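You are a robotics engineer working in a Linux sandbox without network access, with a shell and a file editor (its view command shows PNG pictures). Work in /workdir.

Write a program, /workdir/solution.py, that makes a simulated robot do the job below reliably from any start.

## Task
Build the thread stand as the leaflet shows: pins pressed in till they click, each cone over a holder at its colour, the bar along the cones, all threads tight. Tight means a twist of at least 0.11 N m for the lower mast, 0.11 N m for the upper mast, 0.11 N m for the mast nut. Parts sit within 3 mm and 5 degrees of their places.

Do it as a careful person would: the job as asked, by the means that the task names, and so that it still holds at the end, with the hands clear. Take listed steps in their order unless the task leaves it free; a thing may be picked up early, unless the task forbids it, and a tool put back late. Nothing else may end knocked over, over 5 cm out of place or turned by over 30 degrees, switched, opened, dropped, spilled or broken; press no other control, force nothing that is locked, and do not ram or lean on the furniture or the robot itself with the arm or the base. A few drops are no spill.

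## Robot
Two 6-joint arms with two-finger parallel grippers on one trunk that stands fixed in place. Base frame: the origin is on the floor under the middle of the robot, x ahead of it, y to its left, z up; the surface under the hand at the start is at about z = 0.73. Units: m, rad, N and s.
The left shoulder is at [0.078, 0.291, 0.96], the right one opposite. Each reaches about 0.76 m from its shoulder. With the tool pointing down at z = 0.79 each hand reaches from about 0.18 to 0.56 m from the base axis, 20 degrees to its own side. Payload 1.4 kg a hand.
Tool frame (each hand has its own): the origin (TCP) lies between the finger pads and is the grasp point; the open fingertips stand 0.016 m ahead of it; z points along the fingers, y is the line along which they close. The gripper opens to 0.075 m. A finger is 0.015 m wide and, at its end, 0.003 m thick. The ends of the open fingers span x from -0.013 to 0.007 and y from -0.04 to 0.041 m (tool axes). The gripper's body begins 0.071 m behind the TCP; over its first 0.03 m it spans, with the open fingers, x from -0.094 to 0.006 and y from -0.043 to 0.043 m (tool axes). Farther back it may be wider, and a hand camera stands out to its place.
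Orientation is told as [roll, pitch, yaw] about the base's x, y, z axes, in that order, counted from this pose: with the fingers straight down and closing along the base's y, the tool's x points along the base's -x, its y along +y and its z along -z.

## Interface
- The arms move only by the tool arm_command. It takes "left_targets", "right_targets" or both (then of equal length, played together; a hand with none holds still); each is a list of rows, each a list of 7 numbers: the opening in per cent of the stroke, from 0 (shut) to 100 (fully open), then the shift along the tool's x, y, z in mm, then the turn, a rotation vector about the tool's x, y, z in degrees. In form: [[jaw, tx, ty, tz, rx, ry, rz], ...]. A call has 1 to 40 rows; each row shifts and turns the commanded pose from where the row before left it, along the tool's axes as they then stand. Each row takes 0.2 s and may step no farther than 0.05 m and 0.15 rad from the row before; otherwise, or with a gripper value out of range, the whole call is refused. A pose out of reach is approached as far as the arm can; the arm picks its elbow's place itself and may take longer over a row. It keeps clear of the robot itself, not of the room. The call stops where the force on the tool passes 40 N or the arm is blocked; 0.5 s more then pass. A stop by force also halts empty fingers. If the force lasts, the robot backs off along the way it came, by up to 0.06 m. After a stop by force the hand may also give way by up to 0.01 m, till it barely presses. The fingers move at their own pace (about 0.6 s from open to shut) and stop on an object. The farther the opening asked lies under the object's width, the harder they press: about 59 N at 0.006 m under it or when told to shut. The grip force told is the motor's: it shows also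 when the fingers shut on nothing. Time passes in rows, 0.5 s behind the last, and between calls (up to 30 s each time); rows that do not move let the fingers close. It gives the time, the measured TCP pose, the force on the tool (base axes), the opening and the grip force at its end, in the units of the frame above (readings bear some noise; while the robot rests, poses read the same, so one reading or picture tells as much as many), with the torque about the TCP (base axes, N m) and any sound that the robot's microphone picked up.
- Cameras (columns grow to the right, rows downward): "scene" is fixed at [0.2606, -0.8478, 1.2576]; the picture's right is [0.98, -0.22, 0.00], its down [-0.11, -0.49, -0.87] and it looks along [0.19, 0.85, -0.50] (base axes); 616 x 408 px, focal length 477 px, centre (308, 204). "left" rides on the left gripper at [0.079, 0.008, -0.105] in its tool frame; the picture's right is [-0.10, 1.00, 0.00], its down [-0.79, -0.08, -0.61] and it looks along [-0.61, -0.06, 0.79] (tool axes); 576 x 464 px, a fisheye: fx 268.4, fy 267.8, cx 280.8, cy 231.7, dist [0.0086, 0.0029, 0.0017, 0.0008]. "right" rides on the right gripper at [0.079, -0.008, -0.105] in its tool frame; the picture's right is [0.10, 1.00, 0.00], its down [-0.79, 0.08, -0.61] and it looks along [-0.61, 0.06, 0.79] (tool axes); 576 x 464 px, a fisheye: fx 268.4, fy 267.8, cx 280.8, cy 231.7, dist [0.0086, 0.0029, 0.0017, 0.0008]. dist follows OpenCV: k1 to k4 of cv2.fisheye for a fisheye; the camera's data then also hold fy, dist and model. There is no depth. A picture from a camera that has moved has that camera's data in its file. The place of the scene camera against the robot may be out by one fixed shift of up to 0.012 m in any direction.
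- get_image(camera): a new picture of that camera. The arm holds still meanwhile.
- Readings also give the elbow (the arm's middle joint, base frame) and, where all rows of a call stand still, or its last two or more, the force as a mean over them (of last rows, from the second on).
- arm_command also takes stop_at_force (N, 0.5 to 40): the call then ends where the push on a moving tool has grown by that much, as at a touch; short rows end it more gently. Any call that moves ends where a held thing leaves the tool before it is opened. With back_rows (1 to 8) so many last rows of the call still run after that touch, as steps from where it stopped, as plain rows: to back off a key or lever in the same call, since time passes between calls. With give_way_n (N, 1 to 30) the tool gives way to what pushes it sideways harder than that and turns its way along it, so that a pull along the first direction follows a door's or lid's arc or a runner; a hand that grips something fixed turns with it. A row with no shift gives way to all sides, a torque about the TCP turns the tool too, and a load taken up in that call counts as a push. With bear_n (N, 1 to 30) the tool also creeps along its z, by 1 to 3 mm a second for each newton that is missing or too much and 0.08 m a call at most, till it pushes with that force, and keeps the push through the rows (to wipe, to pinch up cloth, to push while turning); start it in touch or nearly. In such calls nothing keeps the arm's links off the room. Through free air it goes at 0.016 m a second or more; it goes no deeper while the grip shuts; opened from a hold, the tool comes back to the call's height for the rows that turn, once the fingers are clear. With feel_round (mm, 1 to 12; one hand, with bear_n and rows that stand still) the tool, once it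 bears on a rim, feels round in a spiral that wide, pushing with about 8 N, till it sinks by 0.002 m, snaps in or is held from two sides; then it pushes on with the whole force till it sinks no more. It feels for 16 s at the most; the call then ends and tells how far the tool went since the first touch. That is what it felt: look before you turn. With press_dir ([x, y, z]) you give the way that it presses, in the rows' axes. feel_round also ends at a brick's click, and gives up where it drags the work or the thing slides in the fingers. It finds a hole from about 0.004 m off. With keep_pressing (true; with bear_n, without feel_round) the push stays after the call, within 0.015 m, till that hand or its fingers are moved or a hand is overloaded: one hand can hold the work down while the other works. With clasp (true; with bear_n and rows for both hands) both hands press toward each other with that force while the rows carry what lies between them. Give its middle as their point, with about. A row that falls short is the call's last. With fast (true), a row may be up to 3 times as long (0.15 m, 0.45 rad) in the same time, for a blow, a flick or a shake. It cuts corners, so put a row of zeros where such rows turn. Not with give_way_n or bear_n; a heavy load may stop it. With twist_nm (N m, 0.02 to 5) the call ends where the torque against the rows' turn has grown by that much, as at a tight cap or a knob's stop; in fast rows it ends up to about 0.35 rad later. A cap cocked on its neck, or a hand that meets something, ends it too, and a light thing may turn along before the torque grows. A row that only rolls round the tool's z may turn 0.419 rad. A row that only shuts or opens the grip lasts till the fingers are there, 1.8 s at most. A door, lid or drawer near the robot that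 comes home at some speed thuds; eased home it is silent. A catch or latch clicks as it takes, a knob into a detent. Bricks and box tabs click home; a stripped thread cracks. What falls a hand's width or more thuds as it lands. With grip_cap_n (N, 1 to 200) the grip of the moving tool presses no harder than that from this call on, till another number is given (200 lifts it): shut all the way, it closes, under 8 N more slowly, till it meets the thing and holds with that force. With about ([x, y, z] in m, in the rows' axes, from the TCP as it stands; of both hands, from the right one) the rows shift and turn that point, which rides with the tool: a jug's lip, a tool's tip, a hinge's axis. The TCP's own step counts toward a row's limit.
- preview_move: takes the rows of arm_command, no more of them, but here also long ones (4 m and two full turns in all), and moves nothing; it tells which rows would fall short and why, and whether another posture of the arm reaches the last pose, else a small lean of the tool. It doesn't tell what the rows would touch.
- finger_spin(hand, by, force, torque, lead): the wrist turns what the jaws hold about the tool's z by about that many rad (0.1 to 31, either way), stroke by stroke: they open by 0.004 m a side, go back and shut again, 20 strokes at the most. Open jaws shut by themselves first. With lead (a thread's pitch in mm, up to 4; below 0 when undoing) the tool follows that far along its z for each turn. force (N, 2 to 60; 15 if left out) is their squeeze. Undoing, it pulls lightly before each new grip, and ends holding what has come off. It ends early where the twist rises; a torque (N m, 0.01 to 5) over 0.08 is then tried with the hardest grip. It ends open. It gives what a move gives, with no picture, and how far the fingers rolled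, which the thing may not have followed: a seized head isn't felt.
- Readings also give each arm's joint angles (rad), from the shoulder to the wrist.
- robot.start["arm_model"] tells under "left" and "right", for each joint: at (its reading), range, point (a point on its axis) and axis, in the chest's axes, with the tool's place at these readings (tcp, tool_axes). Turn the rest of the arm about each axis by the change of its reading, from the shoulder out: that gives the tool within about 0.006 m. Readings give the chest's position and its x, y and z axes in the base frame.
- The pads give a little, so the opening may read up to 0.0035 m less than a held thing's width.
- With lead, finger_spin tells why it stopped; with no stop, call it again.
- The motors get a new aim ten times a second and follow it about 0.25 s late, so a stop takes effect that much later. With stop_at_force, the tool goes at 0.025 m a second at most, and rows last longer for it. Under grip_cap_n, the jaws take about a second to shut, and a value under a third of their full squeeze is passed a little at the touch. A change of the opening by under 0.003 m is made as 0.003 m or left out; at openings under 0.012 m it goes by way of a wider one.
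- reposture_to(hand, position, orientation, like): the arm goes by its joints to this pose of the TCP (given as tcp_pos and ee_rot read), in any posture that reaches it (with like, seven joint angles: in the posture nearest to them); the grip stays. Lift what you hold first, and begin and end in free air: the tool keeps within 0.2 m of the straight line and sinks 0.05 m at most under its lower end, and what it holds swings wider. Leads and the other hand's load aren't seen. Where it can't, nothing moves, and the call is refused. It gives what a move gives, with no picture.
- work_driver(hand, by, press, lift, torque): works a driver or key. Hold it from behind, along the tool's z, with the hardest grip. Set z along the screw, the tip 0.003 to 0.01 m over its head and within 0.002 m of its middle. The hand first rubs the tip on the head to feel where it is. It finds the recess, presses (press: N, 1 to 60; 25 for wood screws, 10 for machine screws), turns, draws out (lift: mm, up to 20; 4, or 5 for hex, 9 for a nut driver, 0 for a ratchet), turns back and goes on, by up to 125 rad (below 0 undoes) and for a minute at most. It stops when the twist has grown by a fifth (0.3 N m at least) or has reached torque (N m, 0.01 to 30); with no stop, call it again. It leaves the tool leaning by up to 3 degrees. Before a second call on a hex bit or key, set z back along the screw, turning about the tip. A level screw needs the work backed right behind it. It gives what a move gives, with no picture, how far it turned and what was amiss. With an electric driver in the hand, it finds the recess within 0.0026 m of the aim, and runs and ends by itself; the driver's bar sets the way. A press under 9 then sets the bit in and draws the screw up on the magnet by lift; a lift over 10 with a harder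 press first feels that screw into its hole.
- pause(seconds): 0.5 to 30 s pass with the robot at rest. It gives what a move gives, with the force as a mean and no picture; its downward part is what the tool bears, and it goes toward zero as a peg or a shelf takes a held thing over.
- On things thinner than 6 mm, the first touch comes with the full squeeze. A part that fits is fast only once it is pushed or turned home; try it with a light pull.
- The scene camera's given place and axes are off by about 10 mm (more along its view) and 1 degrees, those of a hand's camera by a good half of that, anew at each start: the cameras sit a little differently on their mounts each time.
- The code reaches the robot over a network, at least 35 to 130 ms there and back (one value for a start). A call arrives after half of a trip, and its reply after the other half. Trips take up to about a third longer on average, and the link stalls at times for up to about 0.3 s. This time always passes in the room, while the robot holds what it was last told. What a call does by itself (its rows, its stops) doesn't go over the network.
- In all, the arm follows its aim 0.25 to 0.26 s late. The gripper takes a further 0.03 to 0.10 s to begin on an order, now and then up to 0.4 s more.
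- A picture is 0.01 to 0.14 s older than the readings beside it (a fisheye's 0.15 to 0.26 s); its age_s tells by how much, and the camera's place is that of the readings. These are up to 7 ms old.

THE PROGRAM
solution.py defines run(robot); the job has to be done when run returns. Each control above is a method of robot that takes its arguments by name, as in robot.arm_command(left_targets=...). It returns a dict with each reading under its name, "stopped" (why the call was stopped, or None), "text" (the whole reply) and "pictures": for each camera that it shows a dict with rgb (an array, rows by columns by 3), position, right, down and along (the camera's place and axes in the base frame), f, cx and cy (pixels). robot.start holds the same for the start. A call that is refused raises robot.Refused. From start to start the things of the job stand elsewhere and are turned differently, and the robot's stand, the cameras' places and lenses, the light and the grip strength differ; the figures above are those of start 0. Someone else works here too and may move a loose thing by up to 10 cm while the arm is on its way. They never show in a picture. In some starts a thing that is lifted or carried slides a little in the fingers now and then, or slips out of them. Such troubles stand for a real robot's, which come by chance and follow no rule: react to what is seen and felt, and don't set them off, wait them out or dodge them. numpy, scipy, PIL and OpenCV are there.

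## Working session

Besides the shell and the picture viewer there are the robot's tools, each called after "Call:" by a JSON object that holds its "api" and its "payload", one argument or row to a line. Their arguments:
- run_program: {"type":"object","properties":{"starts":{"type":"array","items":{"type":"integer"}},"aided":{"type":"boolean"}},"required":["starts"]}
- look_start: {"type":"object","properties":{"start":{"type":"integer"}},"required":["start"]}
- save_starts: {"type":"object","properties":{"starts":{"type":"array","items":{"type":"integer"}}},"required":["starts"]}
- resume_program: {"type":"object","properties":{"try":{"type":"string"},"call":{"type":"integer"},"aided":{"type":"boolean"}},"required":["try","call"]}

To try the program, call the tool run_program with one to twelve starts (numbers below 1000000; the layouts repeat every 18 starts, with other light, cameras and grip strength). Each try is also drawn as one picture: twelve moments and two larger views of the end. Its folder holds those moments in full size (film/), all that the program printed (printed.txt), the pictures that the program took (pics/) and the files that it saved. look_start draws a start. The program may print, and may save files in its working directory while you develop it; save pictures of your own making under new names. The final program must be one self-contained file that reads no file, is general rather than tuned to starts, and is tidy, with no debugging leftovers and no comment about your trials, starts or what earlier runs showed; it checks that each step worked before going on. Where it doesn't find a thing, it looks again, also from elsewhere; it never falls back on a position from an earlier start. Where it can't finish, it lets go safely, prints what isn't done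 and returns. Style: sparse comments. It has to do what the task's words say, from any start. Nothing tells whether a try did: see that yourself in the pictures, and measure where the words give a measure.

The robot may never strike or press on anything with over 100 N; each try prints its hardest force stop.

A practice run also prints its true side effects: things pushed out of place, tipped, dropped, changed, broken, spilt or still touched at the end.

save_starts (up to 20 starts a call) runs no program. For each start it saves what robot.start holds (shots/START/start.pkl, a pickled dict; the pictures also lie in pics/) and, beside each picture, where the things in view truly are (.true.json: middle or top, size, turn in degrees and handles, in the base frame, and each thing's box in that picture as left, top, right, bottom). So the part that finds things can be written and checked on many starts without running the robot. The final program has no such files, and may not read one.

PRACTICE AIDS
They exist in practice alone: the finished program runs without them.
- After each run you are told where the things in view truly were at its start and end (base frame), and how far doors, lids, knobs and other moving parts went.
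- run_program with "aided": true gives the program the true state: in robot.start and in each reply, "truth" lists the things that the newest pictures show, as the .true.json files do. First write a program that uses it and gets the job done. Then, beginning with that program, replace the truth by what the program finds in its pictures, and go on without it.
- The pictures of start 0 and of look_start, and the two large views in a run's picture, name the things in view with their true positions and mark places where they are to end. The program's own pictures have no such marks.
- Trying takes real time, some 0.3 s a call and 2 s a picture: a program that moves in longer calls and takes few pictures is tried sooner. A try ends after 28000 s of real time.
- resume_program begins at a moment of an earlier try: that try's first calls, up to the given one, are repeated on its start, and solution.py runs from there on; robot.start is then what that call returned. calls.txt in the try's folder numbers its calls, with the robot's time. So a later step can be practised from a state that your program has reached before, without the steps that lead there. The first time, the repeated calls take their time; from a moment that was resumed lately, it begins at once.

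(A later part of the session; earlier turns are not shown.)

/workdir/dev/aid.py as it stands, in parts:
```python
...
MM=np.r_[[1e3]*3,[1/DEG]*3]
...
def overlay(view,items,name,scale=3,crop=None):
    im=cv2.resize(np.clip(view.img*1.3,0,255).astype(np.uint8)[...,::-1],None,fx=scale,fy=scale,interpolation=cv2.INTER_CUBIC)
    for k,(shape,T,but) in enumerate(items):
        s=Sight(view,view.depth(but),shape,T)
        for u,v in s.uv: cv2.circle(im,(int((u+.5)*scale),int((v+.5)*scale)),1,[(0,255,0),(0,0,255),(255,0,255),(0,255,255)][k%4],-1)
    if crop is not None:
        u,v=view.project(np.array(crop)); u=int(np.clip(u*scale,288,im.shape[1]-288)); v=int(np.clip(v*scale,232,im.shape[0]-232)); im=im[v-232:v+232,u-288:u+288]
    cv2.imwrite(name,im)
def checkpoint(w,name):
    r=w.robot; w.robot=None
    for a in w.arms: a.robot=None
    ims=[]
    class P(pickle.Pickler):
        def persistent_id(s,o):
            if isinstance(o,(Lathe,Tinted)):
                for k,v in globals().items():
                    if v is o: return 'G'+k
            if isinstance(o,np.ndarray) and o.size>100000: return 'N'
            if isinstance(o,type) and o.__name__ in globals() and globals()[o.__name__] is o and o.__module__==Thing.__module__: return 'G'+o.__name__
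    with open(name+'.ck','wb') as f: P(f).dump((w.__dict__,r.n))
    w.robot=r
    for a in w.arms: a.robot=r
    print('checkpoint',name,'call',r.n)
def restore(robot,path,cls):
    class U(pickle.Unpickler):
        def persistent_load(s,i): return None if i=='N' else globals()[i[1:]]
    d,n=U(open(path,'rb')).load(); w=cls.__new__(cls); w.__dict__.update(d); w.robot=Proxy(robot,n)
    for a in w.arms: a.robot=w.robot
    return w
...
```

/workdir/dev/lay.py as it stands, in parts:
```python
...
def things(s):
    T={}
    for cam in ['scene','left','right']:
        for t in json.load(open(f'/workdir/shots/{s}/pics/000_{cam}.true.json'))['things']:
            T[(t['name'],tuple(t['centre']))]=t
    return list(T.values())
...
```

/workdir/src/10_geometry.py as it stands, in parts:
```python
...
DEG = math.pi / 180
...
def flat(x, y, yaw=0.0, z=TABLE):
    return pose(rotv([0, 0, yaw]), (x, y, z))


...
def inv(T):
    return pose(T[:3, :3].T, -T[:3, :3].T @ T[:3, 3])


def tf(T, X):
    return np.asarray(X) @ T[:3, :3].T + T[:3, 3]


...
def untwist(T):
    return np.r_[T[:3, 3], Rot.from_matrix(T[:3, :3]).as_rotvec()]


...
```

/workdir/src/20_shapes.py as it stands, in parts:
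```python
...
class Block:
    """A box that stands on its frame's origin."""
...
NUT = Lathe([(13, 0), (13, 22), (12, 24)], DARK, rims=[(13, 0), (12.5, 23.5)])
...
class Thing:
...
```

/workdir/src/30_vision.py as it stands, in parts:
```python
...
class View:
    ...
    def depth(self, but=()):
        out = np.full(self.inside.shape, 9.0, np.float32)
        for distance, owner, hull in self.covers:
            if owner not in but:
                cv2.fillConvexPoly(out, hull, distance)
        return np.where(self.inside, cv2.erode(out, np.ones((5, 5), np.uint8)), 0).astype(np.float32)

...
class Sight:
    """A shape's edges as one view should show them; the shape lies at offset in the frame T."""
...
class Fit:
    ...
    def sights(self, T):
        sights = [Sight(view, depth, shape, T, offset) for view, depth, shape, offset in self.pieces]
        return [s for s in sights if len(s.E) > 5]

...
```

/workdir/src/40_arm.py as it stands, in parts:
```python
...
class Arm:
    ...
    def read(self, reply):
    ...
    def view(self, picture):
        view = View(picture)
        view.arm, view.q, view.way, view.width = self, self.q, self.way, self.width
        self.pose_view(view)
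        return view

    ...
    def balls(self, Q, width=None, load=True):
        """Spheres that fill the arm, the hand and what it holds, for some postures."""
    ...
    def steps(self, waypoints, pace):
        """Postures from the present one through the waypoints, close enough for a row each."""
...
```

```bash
    def go(self, arm, q):
        route = None if q is None else self.room(arm).route(q)
        if route is None:
            raise Trouble(f"the {arm.name} hand has no free way")
        if not arm.follow(route, 0.025 if arm.held else 0.04):
            raise Trouble(f"the {arm.name} arm was stopped on its way")

    def rest(self, arm):
        side = np.sign(arm.kin.foot[1])
        q = arm.solve(tool_pose((0.33, 0.35 * side, 1.03), 0.15 * side, 0.4))
        if np.abs(q - arm.q).max() > 0.1:
            self.go(arm, q)

    def look(self, arm):
        view = arm.view(self.robot.get_image(camera=arm.name)["pictures"][arm.name])
        self.cover(view)
        return view

    def cover(self, view):
        view.covers = []
        for arm in self.arms:
            view.cover("hand", arm.T, finger_slices(arm.width))
            if arm.held:
                arm.held.T = arm.T @ arm.grip
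        for thing in self.things:
            view.cover(thing, thing.T, thing.shape.slices)

    def refit(self, thing, view, slack=0.003, turn=0.02, doubt=1.0):
        """Fits a standing thing near where it is held to be; the base is fitted with what is fast in it."""
        things = [thing] + [t for t in self.things if thing is self.base and t.seat is not None and t.shape in FAST]
        cov = spread(slack, slack, 0.0002, 0.001, 0.001, turn)
        return Fit([view], things, thing.T, cov + camera_doubt(view, thing.T, 0.001 * doubt, 0.004 * doubt))

    def move_base(self, T):
        self.base.T = flat(*T[:2, 3], yaw_of(T))
        for thing in self.things:
            if thing.seat is not None:
                thing.T = self.base.T @ thing.seat

    def calibration_looks(self, arm, count, floor):
        """Postures with the base in view that tell most about the arm's errors."""
        rng, room, found = np.random.default_rng(2), self.room(arm), []
        for _ in range(500):
            aim = tf(self.base.T, (rng.uniform(-0.1, 0.1), rng.uniform(-0.04, 0.04), PLATE))
            T = tool_pose(aim, arm.bearing(aim) + rng.uniform(-1.4, 1.4), rng.uniform(0, 0.8))
            T = T @ twist([0, 0, 0, rng.uniform(-0.25, 0.25), 0, 0])
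            ray = T[:3, :3] @ (-0.4, 0, 0.92)
            T[:3, 3] = aim - ray * (floor + rng.uniform(0, 0.1) - aim[2]) / max(-ray[2], 0.45)
            q = arm.solve(T, 0.1) if ray[2] < -0.45 else None
            if q is not None and room.clearance(q)[0] > 0.04 and arm.balls(q)[0][0, :, 2].min() > floor - 0.02:
                camera, J = arm.cal.camera(q, 0)
                found.append((q, np.diag([1000] * 3 + [300] * 3) @ adjoint(inv(camera)) @ J))
        H, chosen = np.diag(Calibration.SIGMA ** -2), []
        for _ in range(min(count, len(found))):
            cov = np.linalg.inv(H)
            q, J = found.pop(int(np.argmax([np.linalg.det(np.eye(6) + J @ cov @ J.T) for _, J in found])))
            H += J.T @ J
            chosen.append(q)
        while chosen:
            yield chosen.pop(int(np.argmin(np.abs(np.array(chosen) - arm.q) @ REACH)))

    def calibrate(self, count, floor, group, doubt):
        for arm in self.arms:
            self.rest(self.other(arm))
            views = []
            for q in self.calibration_looks(arm, count, floor):
                self.go(arm, q)
                views.append(self.look(arm))
                fit = self.refit(self.base, views[-1], 0.004, doubt=doubt)
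                views[-1].slopes = {}
                if fit.score > 0.5 and fit.count > 100:
                    self.sightings.append(Sighting(views[-1], fit, group))
            if arm.cal.tips is None:
                arm.cal.tips = fingertips(views)
            self.move_base(calibrate(self.arms, self.sightings)[group])


E
cat > src/70_handle.py <<'E'
# ---------------------------------------------------------------- picking and placing

Plan = namedtuple("Plan", "merit arm thing grip heading")
# Where a part goes: its foot's place in the base's frame, the height at which it meets its mate, and the play there.
Seat = namedtuple("Seat", "x z entry play")
TILTS = (0.35, 0.5, 0.62, 0.74, 0.86, 0.98)


def nominal_grip(shape, tilt):
    hold = HOLDS[shape]
    return inv(tool_pose((-hold.back, 0, hold.height), 0, tilt))


def hand_pose(grip, p, heading):
    """The hand's pose that stands a part at p."""
    return flat(p[0], p[1], heading, p[2]) @ inv(grip)


def clear_height(shape):
    """How far the hand has to rise for its fingers to be over a part."""
    return shape.height - HOLDS[shape].height + 0.032


class Handler(Worker):
    def headings(self, arm, shape, T):
        if shape is BAR:
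            return [yaw_of(T), yaw_of(T) + math.pi]
        return arm.bearing(T[:3, 3]) + np.arange(-90, 91, 15) * DEG

    def approach(self, room, grip, p, headings, rise):
        """The merit of the best heading for the hand at a part that stands at p and over it, and that heading."""
        best, arm = (-np.inf, None), room.arm
        for heading in sorted(headings, key=lambda h: abs(wrap(h - arm.bearing(p)))):
            merit = 1 - 0.15 * abs(wrap(heading - arm.bearing(p)))
            if merit < best[0]:
                break
            ends = [arm.solve(raised(hand_pose(grip, p, heading), dz), 0.07) for dz in (rise, 0.008, 0)]
            if any(q is None for q in ends):
                continue
            gaps = room.clearance([*np.linspace(ends[0], ends[1], int(rise / 0.02) + 2), ends[2]])
            merit -= max(1 - gaps[:-1].min() / 0.014, 0) + max(0.9 - ends[0][2], 0)
            if gaps[:-1].min() > 0.004 and gaps[-1] > 0 and merit > best[0]:
                best = (merit, heading)
        return best

    def swing(self, room, grip, p):
        """The headings, clockwise, through which the hand can turn a part that stands at p."""
        arm, ends = room.arm, []
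        for way in (1, -1):
            turn = -0.1
            while turn < 1.15:
                q = arm.solve(hand_pose(grip, p, arm.bearing(p) + way * (turn + 0.1)), 0.1)
                if q is None or room.clearance(q)[0] < 0.008:
                    break
                turn += 0.1
            ends.append(arm.bearing(p) + way * turn)
        return ends

    def placing(self, arm, thing, grip, goal, rise):
        """The merit of setting a part down at the pose goal, and the heading for it."""
        mates = [t for t in self.things if t.seat is not None and t.shape is not CONE
                 and norm((t.p - goal[:3, 3])[:2]) < 0.01]
        room = self.room(arm, [thing, *mates], alone=True, width=HOLDS[thing.shape].gape, load=False)
        merit, heading = self.approach(room, grip, goal[:3, 3], self.headings(arm, thing.shape, goal), rise)
        if heading is not None and thing.shape in THREADED and goal[2, 3] > TABLE + PLATE:
            first, last = self.swing(room, grip, goal[:3, 3])
            merit = merit - max(1.8 - (first - last), 0) if first - last > 0.6 else -np.inf
        return merit, heading

    def plan(self, things, goal, rise, arms=None):
        """The best way to take one of these parts to the pose goal (with None: just to take it)."""
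        best = Plan(-np.inf, None, None, None, None)
        for arm, tilt in itertools.product(arms or self.arms, TILTS):
            shape, merit = things[0].shape, 1 - 0.5 * tilt
            grip = nominal_grip(shape, tilt)
            near = [t for t in things if arm.span(t.p) < 0.74]
            if arm.held or not near or merit + 1 < best.merit:
                continue
            if goal is not None:
                merit += self.placing(arm, things[0], grip, goal, rise)[0] - 1
            for thing in near:
                if merit + 1 > best.merit:
                    room = self.room(arm, [thing], alone=True, width=HOLDS[shape].gape)
                    value, heading = self.approach(room, grip, thing.p, self.headings(arm, shape, thing.T),
                                                   clear_height(shape))
                    if merit + value > best.merit:
                        best = Plan(merit + value, arm, thing, grip, heading)
        return best

    def pick(self, plan):
        _, arm, thing, grip, heading = plan
        shape, hold = thing.shape, HOLDS[thing.shape]
        self.rest(self.other(arm))
        arm.jaw = hold.gape
        self.go(arm, arm.solve(raised(hand_pose(grip, thing.p, heading), clear_height(shape))))
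        view = self.look(arm)
        fit = self.refit(thing, view)
        dev_fit(self, "pick", thing, view, fit)  #dev
        if fit.score < 0.3:
            raise Trouble(f"the {thing.name} isn't where it was")
        if shape is BAR:
            heading += wrap(yaw_of(fit.T) - heading, math.pi)
        thing.T = flat(*fit.T[:2, 3], heading, fit.T[2, 3])
        T = thing.T @ inv(grip)
        arm.slide(raised(T, 0.004))
        arm.settle(T, 0.0013, upright=0.8)
        arm.set_jaw(0)
        dev_note(self, "gripped", arm.width * 1000, arm.squeeze, untwist(inv(T) @ arm.T) * MM)  #dev
        if not hold.across - 0.0065 < arm.width < hold.across + 0.003:
            raise Trouble(f"the fingers missed the {thing.name}")
        found = inv(arm.T) @ thing.T
        pitch = untwist(found @ inv(grip))[4]
        arm.held, arm.grip = thing, pose(rotv([0, pitch, 0]) @ grip[:3, :3], found[:3, 3] * (1, 0, 1))
        arm.slide(raised(arm.T, 0.035 if shape is PIN else 0.028), learn=False)

    def regard_held(self, arm, view):
        """Measures how the part sits in the fingers."""
        thing = arm.held
        A = adjoint(inv(arm.grip))
        fits = []
        for slide, turn in ((0.0012, 0.015), (0.006, 0.08)):
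            cov = A @ spread(slide, 0.0005, slide, 0.004, turn, 0.004) @ A.T
            fits.append(Fit([view], [thing], arm.T @ arm.grip, cov))
        fit = fits[int(fits[1].score > fits[0].score + 0.08)]
        dev_fit(self, "held %.2f %.2f" % (fits[0].score, fits[1].score), thing, view, fit)  #dev
        if fit.score > 0.25:
            thing.T, arm.grip = fit.T, inv(arm.T) @ fit.T

    def release(self, arm):
        thing = arm.held
        thing.T = arm.T @ arm.grip
        arm.held = None
        arm.set_jaw(HOLDS[thing.shape].gape)
        self.back_off(arm, clear_height(thing.shape))

    def back_off(self, arm, rise):
        start = arm.T
        for back in (0, 0.4, 1):
            T = shift(*(rise * UP - back * rise * unit(start[:3, 2] * LEVEL))) @ start
            if arm.solve(T, 0.06) is not None:
                return arm.slide(T)
        return arm.slide(start @ shift(0, 0, -rise))

    def put_down(self, arm, goal):
        """Stands the held part on the table."""
        thing, p = arm.held, goal[:3, 3]
        heading = self.placing(arm, thing, arm.grip, goal, 0.03)[1]
        if heading is None:
            raise Trouble(f"the {thing.name} can't be put down there")
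        self.rest(self.other(arm))
        self.go(arm, arm.solve(hand_pose(arm.grip, p + 0.03 * UP, heading)))
        self.regard_held(arm, self.look(arm))
        arm.slide(hand_pose(arm.grip, p + 0.003 * UP, heading))
        arm.slide(hand_pose(arm.grip, p - 0.002 * UP, heading), 0.003, push=(arm.grip[:3, 3], -1.5 * UP))
        self.release(arm)
        thing.T = flat(*thing.p[:2], yaw_of(thing.T))
        view = self.look(arm)
        fit = self.refit(thing, view)
        dev_fit(self, "put", thing, view, fit)  #dev
        if fit.score < 0.3:
            raise Trouble(f"the {thing.name} doesn't stand where it was put")
        thing.T = flat(*fit.T[:2, 3], yaw_of(fit.T))

    def on_table(self, X, margin=0.0):
        """Whether points lie within the ground on which things were found."""
        return np.array([cv2.pointPolygonTest(self.ground, (float(x), float(y)), True) >= margin
                         for x, y in np.reshape(X, (-1, 3))[:, :2]]).reshape(np.shape(X)[:-1])

    def free_spots(self, thing, wish, keep_free=()):
        """Poses on the table with room for a part, the nearest to wish first."""
        solids = Solids([t for t in self.things if t is not thing] + list(keep_free) + CHEST)
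        grid = np.mgrid[0.2:0.7:0.025, -0.5:0.5:0.025].reshape(2, -1).T
        grid = np.c_[grid, np.full(len(grid), TABLE)]
        grid = grid[self.on_table(grid) & (solids.distance(grid + 0.008 * UP) > 0.03)]
        balls = thing.shape.balls[thing.shape.balls[:, 2] < 0.02]
        for p in sorted(grid, key=wish):
            for yaw in np.arange(12) * 15 * DEG if thing.shape is BAR else [0]:
                T = flat(*p[:2], yaw)
                X = tf(T, balls[:, :3])
                if (solids.distance(X) - balls[:, 3]).min() > 0.025 and self.on_table(X[::5], -0.02).all():
                    yield T

    def sight_seat(self, arm, seat):
        """Looks at the held part and at the stand. Gives the stand's frame as this hand sees it."""
        view = self.look(arm)
        self.regard_held(arm, view)
        self.cover(view)
        fit = self.refit(self.base, view, 0.002, 0.01)
        dev_fit(self, "stand", self.base, view, fit)  #dev
        if fit.score < 0.3:
            raise Trouble("the stand isn't where it was")
        return fit.T

    def offer(self, arm, seat, sunk, force):
        """Brings the held part onto its mate, till it has sunk by so much. Gives its pose as a function of height."""
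        thing = arm.held
        goal = self.base.T @ shift(seat.x, AXIS_Y, seat.z)
        heading = self.placing(arm, thing, arm.grip, goal, seat.entry - seat.z + 0.015)[1]
        if heading is None:
            raise Trouble(f"the {thing.name} can't be brought to its place")
        axes = rotv([0, 0, heading])[:, :2]
        peek = axes[:, 1] * 0.035 * (thing.shape is BAR) * (1 if arm is self.right else -1)
        self.go(arm, arm.solve(hand_pose(arm.grip, goal[:3, 3] + (seat.entry - seat.z + 0.015) * UP + peek, heading)))

        grid = np.mgrid[-0.007:0.0071:0.0005, -0.005:0.0051:0.0005].reshape(2, -1).T
        chance = np.exp(-0.5 * ((grid / (0.002, 0.0012)) ** 2).sum(1))
        catch = 1 / (1 + (norm(grid[:, None] - grid, axis=-1) / seat.play) ** 6)
        aim, drift = np.zeros(2), np.array([-0.0005, 0])
        for attempt in range(12):
            if attempt % 4 == 0:
                frame = self.sight_seat(arm, seat)
                mouth, foot = tf(frame, (seat.x, AXIS_Y, seat.entry)), arm.grip[:3, 3]
                if thing.shape is BAR:
                    heading += wrap(yaw_of(frame) - heading, math.pi)

            def at(height, spot=aim - drift):
                return hand_pose(arm.grip, mouth + axes @ spot + height * UP, heading)

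            if attempt == 0:
                arm.slide(at(0.009))
            arm.slide(at(0.0035))
            arm.settle(at(0.0025), min(0.4 * seat.play, 0.002), foot, tries=4)
            arm.slide(at(-0.002), 0.002, learn=False)
            for push in (0.6 * force, force):
                if (tf(arm.T, foot) - mouth)[2] > -sunk:
                    arm.bear(at(-sunk), foot, -push * UP)
            there = tf(arm.T, foot) - mouth
            dev_note(self, "peck", attempt, aim * 1000, there @ axes * 1000, there[2] * 1000, arm.force[2])  #dev
            if there[2] < -sunk:
                return lambda z: at(z - seat.entry, there @ axes), lambda: (tf(arm.T, foot) - mouth)[2] + seat.entry
            chance *= 1 - 0.85 * catch[norm(grid - there @ axes, axis=1).argmin()]
            drift += 0.4 * (there @ axes - aim)
            aim = grid[(catch @ chance).argmax()]
            arm.slide(at(0.012 if attempt % 4 == 3 else 0.005, there @ axes), learn=False)
        raise Trouble(f"the {thing.name} doesn't find its place")

    def screw(self, arm):
        """Turns the held part clockwise, stroke by stroke, till it is tight."""
        thing, gape = arm.held, HOLDS[arm.held.shape].across + 0.02
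        p = tf(arm.T @ arm.grip, (0, 0, 0))
        mates = [t for t in self.things if t.seat is not None and t.shape in FAST + (BAR,) and norm((t.p - p)[:2]) < 0.01]
        first, last = self.swing(self.room(arm, mates, width=gape, load=False), arm.grip, p - THREAD * UP)

        def heading():
            return first + wrap(yaw_of(arm.T @ arm.grip) - first)

        def arc(end, sink):
            begin = heading()
            return arm.postures([hand_pose(arm.grip, p - sink * UP, h)
                                 for h in np.linspace(begin, end, int(abs(end - begin) / 0.1) + 2)[1:]])

        turned, stops = 0.0, 0
        while stops < 2:
            if turned > 5.5 * 2 * math.pi:
                raise Trouble(f"the {thing.name} doesn't get tight")
            begin, sink = heading(), min(turned / (6 * math.pi), 1) * THREAD
            ran = arm.follow(arc(last, sink), 0.03, push=(arm.grip[:3, 3], -1.5 * UP), twist_nm=TWIST)
            stroke = begin - heading()
            turned += max(stroke, 0)
            stops = 0 if ran or "torque grew" not in arm.text else stops + 1 if stroke < 0.3 else 1
            dev_note(self, "stroke %.2f %.2f" % (stroke, turned / 6.283), ran, arm.moment, arm.force, (tf(arm.T @ arm.grip, (0, 0, 0)) - p) * 1000)  #dev
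            if stops < 2:
                arm.set_jaw(gape)
                arm.follow(arc(max(heading(), 0.5 * (first + last) + 0.25) if stops else first, sink), 0.04)
                arm.set_jaw(0)
        if turned < 1.5 * 2 * math.pi:
            raise Trouble(f"the {thing.name} jams on its thread")


E
python3 - <<'E'
def sub(path,a,b):
    s=open(path).read(); assert a in s,(path,a); open(path,'w').write(s.replace(a,b,1))
sub('/workdir/src/20_shapes.py','# How a part is held','FAST, THREADED = (PIN, LOWER, UPPER), (LOWER, UPPER, NUT)\nTHREAD, TWIST = 0.004, 0.28\n\n# How a part is held')
E
cat > src/80_build.py <<'E'
# ---------------------------------------------------------------- the job

MAST_FOOT = BOSS + 0.11
MAST_TOP = MAST_FOOT + 0.09


class Builder(Handler):
    def loose(self, shape, name=None):
        return [t for t in self.things if t.shape is shape and t.seat is None and name in (None, t.name)]

    def stud(self, T=None):
        return tf(self.base.T if T is None else T, (0, AXIS_Y, BOSS))

    def set_aside(self, thing, wish, keep_free=(), goal=None, rise=0.0):
        """Moves a part to a free spot, from which it can later be taken to goal."""
        holder = [arm for arm in self.arms if arm.held is thing]
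        best, was, judged = (-np.inf, None, None), thing.T, 0
        for spot in self.free_spots(thing, wish, keep_free):
            if holder:
                there = Plan(self.placing(holder[0], thing, holder[0].grip, spot, 0.03)[0], holder[0], thing, None, None)
            else:
                there = self.plan([thing], spot, 0.03)
            if there.merit == -np.inf:
                continue
            there.arm.held, held, thing.T = None, there.arm.held, spot
            merit = min(self.plan([thing], goal, rise).merit, there.merit + 0.3)
            there.arm.held, thing.T = held, was
            judged += 1
            if merit > best[0]:
                best = (merit, there, spot)
            if best[0] > 1.3 - 0.02 * judged:
                break
        merit, there, spot = best
        dev_note(self, "aside", thing.name, merit, judged, spot is not None and (spot[:3, 3], yaw_of(spot), there.arm.name))  #dev
        if spot is None:
            raise Trouble(f"there is no free spot for the {thing.name}")
        if not holder:
            self.pick(there)
        self.put_down(there.arm, spot)

    def site(self):
        """The pose within easy reach that the base is drawn to, the ground it sweeps, and what is in its way."""
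        start, others = self.base.T, [t for t in self.things if t is not self.base]
        feet = [tf(t.T, t.shape.balls[:, :3]) * LEVEL + (TABLE + 0.01) * UP for t in others]
        owner = np.repeat(np.arange(len(others)), [len(X) for X in feet])
        feet, radii = np.vstack(feet), np.hstack([t.shape.balls[:, 3] for t in others])

        def awkward(T):
            return max(self.left.span(self.stud(T)) - 0.48, 0) + max(self.right.span(self.stud(T)) - 0.5, 0)

        best = (awkward(start) - 0.04, None, [], [])
        for x, y in itertools.product(np.arange(0.43, start[0, 3], 0.01), np.arange(-0.1, 0.101, 0.01)):
            T = flat(x, y, yaw_of(start))
            if awkward(T) >= best[0] or not self.on_table(tf(T, corners(-0.18, 0.18, -0.04, 0.04, 0)), -0.01).all():
                continue
            sweep = [Thing("way", self.base.shape, start + s * (T - start)) for s in np.linspace(0.15, 1, 6)]
            touched = [others[k] for k in set(owner[Solids(sweep).distance(feet) - radii < 0.018])]
            cost = awkward(T) + 0.025 * len(touched) + 0.02 * norm((T - start)[:2, 3])
            if cost < best[0] and all(t.shape in (BAR, NUT, HOLDER, CONE) for t in touched):
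                best = (cost, T, sweep, touched)
        return best[1:]

    def stud_grip(self, arm, way):
        """The best way to take the base by its stud and draw it along way: merit, grip and heading."""
        room, p = self.room(arm, [self.base], alone=True, width=0.03), self.stud()
        for tilt in TILTS:
            grip = inv(shift(0, 0, 0.0075) @ tool_pose((0, 0, 0), 0, tilt) @ shift(0, 0, -0.007))
            options = []
            for heading in arm.bearing(p) + np.arange(-45, 46, 15) * DEG:
                merits = [self.approach(room, grip, p + s * way, [heading], 0.035)[0] for s in (0, 0.5, 1)]
                options.append((min(merits), grip, heading))
            best = max(options, key=lambda option: option[0])
            if best[0] > 1.1 - tilt or tilt == TILTS[-1]:
                return best

    def haul(self, arm, way):
        """Draws the base a short way by its stud, lifting some of its weight."""
        merit, grip, heading = self.stud_grip(arm, way)
        if merit == -np.inf:
            raise Trouble("the base is out of reach")
        self.rest(self.other(arm))
        arm.jaw = 0.03
        self.go(arm, arm.solve(hand_pose(grip, self.stud() + 0.035 * UP, heading)))
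        view = self.look(arm)
        fit = self.refit(self.base, view)
        dev_fit(self, "haul", self.base, view, fit)  #dev
        if fit.score < 0.35:
            raise Trouble("the base isn't where it was")
        start, point = self.stud(fit.T), tf(grip, (0, 0, 0.0075))
        arm.slide(hand_pose(grip, start + 0.004 * UP, heading))
        arm.settle(hand_pose(grip, start, heading), 0.0012, upright=1)
        arm.set_jaw(0)
        pull, moved = 6.0, np.zeros(3)
        for _ in range(40):
            rest = way - moved
            if norm(rest) < 0.008 or not 0.004 < arm.width < 0.012:
                break
            step = unit(rest) * min(norm(rest), 0.015)
            ran = arm.bear(hand_pose(grip, start + moved + step, heading), point, pull * (unit(rest) + 0.7 * UP))
            before, moved = moved, (tf(arm.T @ grip, (0, 0, 0)) - start) * LEVEL
            pull = float(np.clip(pull + 1.5 * (1 - (moved - before) @ step / (step @ step)), 3, 17)) if ran else 6.0
            dev_note(self, "pull %.1f" % pull, moved * 1000, (tf(arm.T @ grip, (0, 0, 0)) - start)[2] * 1000, arm.force, arm.width)  #dev
        arm.set_jaw(0.03)
        self.move_base(shift(*moved) @ fit.T)
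        self.back_off(arm, 0.06)
        view = self.look(arm)
        fit = self.refit(self.base, view, 0.005, 0.06)
        dev_fit(self, "hauled", self.base, view, fit)  #dev
        if fit.score < 0.35:
            raise Trouble("the base isn't where it was drawn to")
        self.move_base(fit.T)

    def draw_in(self):
        """Clears the way and draws the base to where both hands can work on it."""
        T, sweep, in_way = self.site()
        dev_note(self, "site", T is not None and T[:3, 3], [t.name for t in in_way])  #dev
        if T is None:
            return
        for thing in in_way:
            if thing.shape is not BAR:
                self.set_aside(thing, lambda p: norm(p - thing.p), sweep)
        arms = sorted(self.arms, key=lambda arm: arm.span(self.stud()))
        bars = [t for t in in_way if t.shape is BAR]
        if bars and not any(arm.held for arm in arms):
            plans = [self.plan(bars, None, 0, [self.other(arm)]) for arm in arms]
            way = unit(self.stud(T) - self.stud()) * 0.03
            self.things.remove(bars[0])
            merits = [min(plan.merit, 0.5 + self.stud_grip(arm, way)[0]) for arm, plan in zip(arms, plans)]
            self.things.append(bars[0])
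            dev_note(self, "bar arms", merits, [p.merit for p in plans])  #dev
            if max(merits) == -np.inf:
                raise Trouble("the bar can't be lifted out of the base's way")
            self.pick(plans[int(np.argmax(merits))])
        arm = [arm for arm in arms if not arm.held][0]
        for _ in range(6):
            way = self.stud(T) - self.stud()
            if norm(way) > 0.015:
                self.haul(arm, way / math.ceil(norm(way) / 0.13))
        if self.other(arm).held:
            self.park_bar()

    def park_bar(self):
        """Lays the bar down where it can be reached when the cones stand on the base."""
        bar = self.loose(BAR)[0]
        coming = [Thing("cone", CONE, self.base.T @ shift(x, AXIS_Y, PLATE)) for x in STATIONS]
        coming.append(Thing("mast", LOWER, self.base.T @ shift(0, AXIS_Y, BOSS)))
        self.things += coming
        try:
            self.set_aside(bar, lambda p: norm(p - self.stud()), (), self.base.T @ shift(0, AXIS_Y, MAST_TOP), 0.041)
        finally:
            self.things = [t for t in self.things if t not in coming]

    def fetch(self, things, seat):
        """Takes up one of these parts with a hand that can bring it to its seat."""
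        goal, rise = self.base.T @ shift(seat.x, AXIS_Y, seat.z), seat.entry - seat.z + 0.015
        plan = self.plan(things, goal, rise)
        dev_note(self, "plan", plan.merit, plan.arm and (plan.arm.name, plan.thing.name, lean_of(plan.grip @ pose(DOWN))))  #dev
        if plan.merit < 0.3 and things[0].shape not in FAST:
            thing = max(things, key=lambda t: self.plan([t], None, 0).merit)
            self.set_aside(thing, lambda p: max(arm.span(p) for arm in self.arms), (), goal, rise)
            plan = self.plan([thing], goal, rise)
        if plan.arm is None:
            raise Trouble(f"the {things[0].name} can't be taken to its place")
        self.pick(plan)
        return plan.arm, plan.thing

    def leave(self, arm, seat):
        """Lets go of a part at its seat and looks whether it stays there."""
        thing = arm.held
        self.release(arm)
        thing.seat = shift(seat.x, AXIS_Y, seat.z)
        self.move_base(self.base.T)
        self.base.shape.filled |= {k for k, x in enumerate(STATIONS) if x == seat.x}
        view = self.look(arm)
        fit = self.refit(thing, view, 0.001, 0.05)
        dev_fit(self, "left", thing, view, fit)  #dev

    def fit_pin(self, x):
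        seat = Seat(x, PLATE - 0.012, PLATE, 0.0016)
        arm, pin = self.fetch(self.loose(PIN), seat)
        at, height = self.offer(arm, seat, 0.0028, 6.5)
        for force in (9, 12, 14, 16, 18, 21, 24):
            arm.bear(at(height() - 0.002), arm.grip[:3, 3], -force * UP)
            dev_note(self, "press", force, height() * 1000, arm.force)  #dev
            if "snap" in arm.text or "click" in arm.text:
                break
        else:
            raise Trouble("a pin doesn't click in")
        self.leave(arm, seat)

    def fit_threaded(self, shape, seat):
        arm, part = self.fetch(self.loose(shape), seat)
        at, height = self.offer(arm, seat, 0.003, 4.5)
        arm.bear(at(seat.z + THREAD), arm.grip[:3, 3], -4 * UP)
        dev_note(self, "on thread", (height() - seat.z) * 1000)  #dev
        self.screw(arm)
        self.leave(arm, seat)

    def slip_on(self, things, seat):
        arm, part = self.fetch(things, seat)
        at, height = self.offer(arm, seat, 0.003, 4.0)
        arm.slide(at(seat.z + 0.004), 0.006, learn=False)
        for force in (2, 4):
            if force == 2 or height() > seat.z + 0.002:
                arm.bear(at(seat.z - 0.001), arm.grip[:3, 3], -force * UP)
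            dev_note(self, "down", (height() - seat.z) * 1000, arm.force)  #dev
        self.leave(arm, seat)

    def steps(self):
        """The leaflet's steps in their order; in each row the places farthest from the parts come first."""
        leftward = sorted(range(4), key=lambda k: tf(self.base.T, (STATIONS[k], 0, 0))[1])
        pin_top, colours = PLATE - 0.012 + PIN.height, self.base.shape.order
        for k in leftward:
            yield f"pin at {colours[k]}", lambda: self.fit_pin(STATIONS[k])
        yield "lower mast", lambda: self.fit_threaded(LOWER, Seat(0, BOSS, BOSS + 0.012, 0.0022))
        yield "upper mast", lambda: self.fit_threaded(UPPER, Seat(0, MAST_FOOT, MAST_FOOT + 0.012, 0.0022))
        for k in leftward:
            yield f"holder at {colours[k]}", lambda: self.slip_on(self.loose(HOLDER), Seat(STATIONS[k], PLATE, pin_top, 0.0018))
        for k in leftward[::-1]:
            name = f"{colours[k]} thread cone"
            yield name, lambda: self.slip_on(self.loose(CONE, name), Seat(STATIONS[k], PLATE, pin_top, 0.006))
        yield "guide bar", lambda: self.slip_on(self.loose(BAR), Seat(0, MAST_TOP, MAST_TOP + 0.026, 0.0014))
        yield "mast nut", lambda: self.fit_threaded(NUT, Seat(0, MAST_TOP + 0.012, MAST_TOP + 0.026, 0.0022))
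E
cat > dev/build.py <<'E'
import sys,glob
parts=sorted(glob.glob('/workdir/src/*.py'))
txt=''.join(open(p).read() for p in parts).rstrip()+'\n'
if len(sys.argv)==1: txt=''.join(l for l in txt.splitlines(True) if not l.rstrip().endswith('#dev'))
for extra in sys.argv[1:]: txt+='\n\n'+open('/workdir/dev/'+extra).read()
open('/workdir/solution.py','w').write(txt); compile(txt,'solution.py','exec')
E
```

```text
(no output)
```

```bash
cd /workdir; python3 - <<'E'
s=open('dev/aid.py').read()
s=s.replace("""    for k,(shape,T,but) in enumerate(items):
        s=Sight(view,view.depth(but),shape,T)
        for u,v in s.uv:""","""    for k,s in enumerate(items):
        for u,v in s.uv:""")
s=s.replace("    print('checkpoint',name,'call',r.n)","    print('checkpoint',name,'call',r.n,'real %.0f cpu %.0f'%(time.time()-T00,time.process_time()))")
s+='''
T00=time.time(); OVER=True
def fmt(x):
    if isinstance(x,(float,np.floating)): return '%.2f'%x
    return str(x)
def dev_note(w,*a): print('  #%d'%w.robot.n,*map(fmt,a))
def dev_fit(w,tag,thing,view,fit):
    tr=[t for t in w.robot.truth if t['name']==thing.name]
    tr=min(tr,key=lambda t:norm(np.array(t['centre'])-thing.p)) if tr else None
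    print('  #%d'%w.robot.n,tag,thing.name,untwist(inv(thing.T)@fit.T)*MM,'score %.2f n %d share %.2f'%(fit.score,fit.count,fit.share),tr and (tr['centre'][:2],tr['foot_top_z'][0],tr['yaw'],tr['tilt']) or '')
    if OVER:
        os.makedirs('o',exist_ok=True); overlay(view,fit.sights(fit.T),'o/%03d_%s.jpg'%(w.robot.n,tag.split()[0]),2)
def hull_of(things):
    P=np.vstack([tf(t.T,t.shape.balls[:,:3])[:,:2] for t in things]); return cv2.convexHull(P.astype(np.float32))
def dev_steps(w,first=0,last=99):
    for k,(name,step) in enumerate(w.steps()):
        if first<=k<=last:
            print('STEP',k,name); step(); checkpoint(w,f's{k}')
'''
open('dev/aid.py','w').write(s)
E
cat > dev/e12.py <<'E'
def run(robot):
    w=restore(robot,'/workdir/runs/009_start12/cal.ck',Builder); w.wall=.55
    for t in w.things: t.seat=None
    w.things.append(Thing('mast nut',NUT,w.gauge@flat(.216,.071)))
    w.things=[t for t in w.things if t.name!='leaflet']+[Thing('leaflet',Block(.42,.193,0,.265),flat(.746,-.084,-106*DEG))]
    w.ground=hull_of(w.things)
    dev_steps(w)
E
python3 dev/build.py aid.py e12.py
```

```text
(no output)
```

Call:
{"api": "resume_program", "payload": {
  "try": "009_start12",
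  "call": 43,
  "aided": true
}}

```text
start 12: the program crashed; ended at 81 s after 0 calls; force stops 0; side effects: none; picture: runs/020_start12/film.png
truly, at the start (base frame, m): cone stand base middle [0.455, 0.005, 0.749], turned 95.0 degrees; cone holder middle [0.261, 0.479, 0.748], turned 17.0 degrees; brown thread cone middle [0.378, -0.368, 0.785], turned 78.0 degrees; cone holder middle [0.262, 0.305, 0.748], turned 122.0 degrees; blue thread cone middle [0.248, -0.215, 0.785], turned 0.0 degrees; cone holder middle [0.258, 0.226, 0.748], turned 122.0 degrees; black thread cone middle [0.5, -0.25, 0.785], turned 138.0 degrees; cone holder middle [0.302, 0.135, 0.748], turned -122.0 degrees; red thread cone middle [0.338, -0.467, 0.785], turned 128.0 degrees; thread guide bar middle [0.321, -0.101, 0.736], turned -91.0 degrees; spool pin middle [0.337, 0.437, 0.776], turned 9.0 degrees; spool pin middle [0.344, 0.394, 0.776], turned 9.0 degrees; spool pin middle [0.351, 0.35, 0.776], turned 9.0 degrees; spool pin middle [0.358, 0.307, 0.776], turned 9.0 degrees; lower mast middle [0.489, 0.345, 0.807], turned 20.0 degrees; upper mast middle [0.51, 0.289, 0.804], turned 20.0 degrees
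truly, at the end (base frame, m): cone stand base middle [0.455, 0.005, 0.749], turned 95.0 degrees; cone holder middle [0.261, 0.479, 0.748], turned 17.0 degrees; brown thread cone middle [0.378, -0.368, 0.785], turned 78.0 degrees; cone holder middle [0.262, 0.305, 0.748], turned 122.0 degrees; blue thread cone middle [0.248, -0.215, 0.785], turned 0.0 degrees; cone holder middle [0.258, 0.226, 0.748], turned 122.0 degrees; black thread cone middle [0.5, -0.25, 0.785], turned 138.0 degrees; cone holder middle [0.302, 0.135, 0.748], turned -122.0 degrees; red thread cone middle [0.338, -0.467, 0.785], turned 128.0 degrees; thread guide bar middle [0.321, -0.101, 0.736], turned -91.0 degrees; spool pin middle [0.337, 0.437, 0.776], turned 9.0 degrees; spool pin middle [0.344, 0.394, 0.776], turned 9.0 degrees; spool pin middle [0.351, 0.35, 0.776], turned 9.0 degrees; spool pin middle [0.358, 0.307, 0.776], turned 9.0 degrees; lower mast middle [0.489, 0.345, 0.807], turned 20.0 degrees; upper mast middle [0.51, 0.289, 0.804], turned 20.0 degrees
STEP 0 pin at brown
  #43 plan 1.69 ('left', 'spool pin', 0.6200000000000001)
Traceback (most recent call last):
  File "solution.py", line 1620, in run
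    dev_steps(w)
    ~~~~~~~~~^^^
  File "solution.py", line 1611, in dev_steps
    print('STEP',k,name); step(); checkpoint(w,f's{k}')
                          ~~~~^^
  File "solution.py", line 1510, in <lambda>
    yield f"pin at {colours[k]}", lambda: self.fit_pin(STATIONS[k])
                                          ~~~~~~~~~~~~^^^^^^^^^^^^^
  File "solution.py", line 1476, in fit_pin
    arm, pin = self.fetch(self.loose(PIN), seat)
               ~~~~~~~~~~^^^^^^^^^^^^^^^^^^^^^^^
  File "solution.py", line 1460, in fetch
    self.pick(plan)
    ~~~~~~~~~^^^^^^
  File "solution.py", line 1120, in pick
    self.rest(self.other(arm))
    ~~~~~~~~~^^^^^^^^^^^^^^^^^
  File "solution.py", line 962, in rest
    self.go(arm, q)
    ~~~~~~~^^^^^^^^
  File "solution.py", line 955, in go
    if not arm.follow(route, 0.025 if arm.held else 0.04):
           ~~~~~~~~~~^^^^^^^^^^^^^^^^^^^^^^^^^^^^^^^^^^^^
  File "solution.py", line 786, in follow
    path = self.steps(waypoints, pace)
  File "solution.py", line 761, in steps
    path += list(np.linspace(path[-1], q, int(8 * size) + 2)[1:]) + [q] * (size > 0.4)
                                                                    ~~~~^~~~~~~~~~~~~~
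TypeError: can't multiply sequence by non-int of type 'numpy.bool'
```

```bash
cd /workdir; cut -c1-170 runs/020_start12/printed.txt | head -150
```

```text
STEP 0 pin at brown
  #43 plan 1.69 ('left', 'spool pin', 0.6200000000000001)
Traceback (most recent call last):
  File "solution.py", line 1620, in run
    dev_steps(w)
    ~~~~~~~~~^^^
  File "solution.py", line 1611, in dev_steps
    print('STEP',k,name); step(); checkpoint(w,f's{k}')
                          ~~~~^^
  File "solution.py", line 1510, in <lambda>
    yield f"pin at {colours[k]}", lambda: self.fit_pin(STATIONS[k])
                                          ~~~~~~~~~~~~^^^^^^^^^^^^^
  File "solution.py", line 1476, in fit_pin
    arm, pin = self.fetch(self.loose(PIN), seat)
               ~~~~~~~~~~^^^^^^^^^^^^^^^^^^^^^^^
  File "solution.py", line 1460, in fetch
    self.pick(plan)
    ~~~~~~~~~^^^^^^
  File "solution.py", line 1120, in pick
    self.rest(self.other(arm))
    ~~~~~~~~~^^^^^^^^^^^^^^^^^
  File "solution.py", line 962, in rest
    self.go(arm, q)
    ~~~~~~~^^^^^^^^
  File "solution.py", line 955, in go
    if not arm.follow(route, 0.025 if arm.held else 0.04):
           ~~~~~~~~~~^^^^^^^^^^^^^^^^^^^^^^^^^^^^^^^^^^^^
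  File "solution.py", line 786, in follow
    path = self.steps(waypoints, pace)
  File "solution.py", line 761, in steps
    path += list(np.linspace(path[-1], q, int(8 * size) + 2)[1:]) + [q] * (size > 0.4)
                                                                    ~~~~^~~~~~~~~~~~~~
TypeError: can't multiply sequence by non-int of type 'numpy.bool'
```

```bash
cd /workdir; sed -i 's/\[q\] \* (size > 0.4)/[q] * int(size > 0.4)/' src/40_arm.py; python3 dev/build.py aid.py e12.py
```

```text
(no output)
```

Call:
{"api": "resume_program", "payload": {
  "try": "009_start12",
  "call": 43,
  "aided": true
}}

```text
start 12: the program crashed; ended at 543 s after 219 calls; force stops 0; side effects: none; picture: runs/021_start12/film.png
truly, at the start (base frame, m): cone stand base middle [0.455, 0.005, 0.749], turned 95.0 degrees; cone holder middle [0.261, 0.479, 0.748], turned 17.0 degrees; brown thread cone middle [0.378, -0.368, 0.785], turned 78.0 degrees; cone holder middle [0.262, 0.305, 0.748], turned 122.0 degrees; blue thread cone middle [0.248, -0.215, 0.785], turned 0.0 degrees; cone holder middle [0.258, 0.226, 0.748], turned 122.0 degrees; black thread cone middle [0.5, -0.25, 0.785], turned 138.0 degrees; cone holder middle [0.302, 0.135, 0.748], turned -122.0 degrees; red thread cone middle [0.338, -0.467, 0.785], turned 128.0 degrees; thread guide bar middle [0.321, -0.101, 0.736], turned -91.0 degrees; spool pin middle [0.337, 0.437, 0.776], turned 9.0 degrees; spool pin middle [0.344, 0.394, 0.776], turned 9.0 degrees; spool pin middle [0.351, 0.35, 0.776], turned 9.0 degrees; spool pin middle [0.358, 0.307, 0.776], turned 9.0 degrees; lower mast middle [0.489, 0.345, 0.807], turned 20.0 degrees; upper mast middle [0.51, 0.289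, 0.804], turned 20.0 degrees
truly, at the end (base frame, m): cone stand base middle [0.455, 0.005, 0.749], turned 95.0 degrees; cone holder middle [0.261, 0.479, 0.748], turned 17.0 degrees; brown thread cone middle [0.378, -0.368, 0.785], turned 78.0 degrees; cone holder middle [0.262, 0.305, 0.748], turned 122.0 degrees; blue thread cone middle [0.248, -0.215, 0.785], turned 0.0 degrees; cone holder middle [0.258, 0.226, 0.748], turned 122.0 degrees; black thread cone middle [0.5, -0.25, 0.785], turned 138.0 degrees; cone holder middle [0.302, 0.135, 0.748], turned -122.0 degrees; red thread cone middle [0.338, -0.467, 0.785], turned 128.0 degrees; thread guide bar middle [0.321, -0.101, 0.736], turned -91.0 degrees; spool pin middle [0.454, -0.06, 0.777], turned -60.0 degrees; spool pin middle [0.443, 0.07, 0.777], turned -40.0 degrees; spool pin middle [0.461, -0.14, 0.777], turned -48.0 degrees; spool pin middle [0.436, 0.149, 0.777], turned -15.0 degrees; lower mast middle [0.448, 0.005, 0.818], turned -22.0 degrees; upper mast middle [0.448, 0.005, 0.925], turned -11.0 degrees
e 2.19 1.22 True [0.19 0.15 0.14] [ 1.5 -2.1  4.3] [ 1.14 -2.16  1.52]
  #237 stroke 2.20 1.57 True [0.12 0.16 0.09] [-6.7  2.9  0.3] [ 0.4  -2.51 -4.  ]
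  #241 stroke 2.20 1.92 True [-0.01 -0.07  0.11] [-9.4  4.2 -1. ] [ 0.88 -2.54 -2.31]
  #245 stroke 2.20 2.27 True [0.16 0.17 0.03] [-8.2  3.   0.5] [ 0.61 -2.02 -4.51]
  #249 stroke 2.20 2.62 True [ 0.03 -0.02  0.04] [-8.4  3.3 -0.6] [ 0.39 -1.86 -8.11]
  #253 stroke 2.20 2.97 True [0.14 0.02 0.17] [-8.3  3.1  0.8] [ 0.46 -2.65 -4.12]
# 257 stopped in row 3 (left hand): the torque grew by the amount asked; the commanded pose is now the measured one
  #257 stroke 0.21 3.00 False [ 0.23  0.09 -0.07] [-6.3  4.8 -0.1] [ 1.38 -0.28 -9.59]
# 261 stopped in row 3 (left hand): the torque grew by the amount asked; the commanded pose is now the measured one
  #261 stroke 0.07 3.01 False [ 0.14 -0.06 -0.21] [-7.8  6.3 -4.7] [-1.91 -0.56  2.47]
Traceback (most recent call last):
  File "solution.py", line 1620, in run
    dev_steps(w)
    ~~~~~~~~~^^^
  File "solution.py", line 1611, in dev_steps
    print('STEP',k,name); step(); checkpoint(w,f's{k}')
                          ~~~~^^
  File "solution.py", line 1512, in <lambda>
    yield "upper mast", lambda: self.fit_threaded(UPPER, Seat(0, MAST_FOOT, MAST_FOOT + 0.012, 0.0022))
                                ~~~~~~~~~~~~~~~~~^^^^^^^^^^^^^^^^^^^^^^^^^^^^^^^^^^^^^^^^^^^^^^^^^^^^^^
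  File "solution.py", line 1493, in fit_threaded
    self.leave(arm, seat)
    ~~~~~~~~~~^^^^^^^^^^^
  File "solution.py", line 1466, in leave
    self.release(arm)
    ~~~~~~~~~~~~^^^^^
  File "solution.py", line 1161, in release
    self.back_off(arm, clear_height(thing.shape))
    ~~~~~~~~~~~~~^^^^^^^^^^^^^^^^^^^^^^^^^^^^^^^^
  File "solution.py", line 1169, in back_off
    return arm.slide(start @ shift(0, 0, -rise))
           ~~~~~~~~~^^^^^^^^^^^^^^^^^^^^^^^^^^^^
  File "solution.py", line 812, in slide
    return self.follow(self.postures([start @ twist(step * k / n) for k in range(1, n + 1)]), pace, **options)
                       ~~~~~~~~~~~~~^^^^^^^^^^^^^^^^^^^^^^^^^^^^^^^^^^^^^^^^^^^^^^^^^^^^^^^^
  File "solution.py", line 804, in postures
    raise Trouble(f"a move is out of the {self.name} arm's reach")
<run_path>.Trouble: a move is out of the left arm's reach
```

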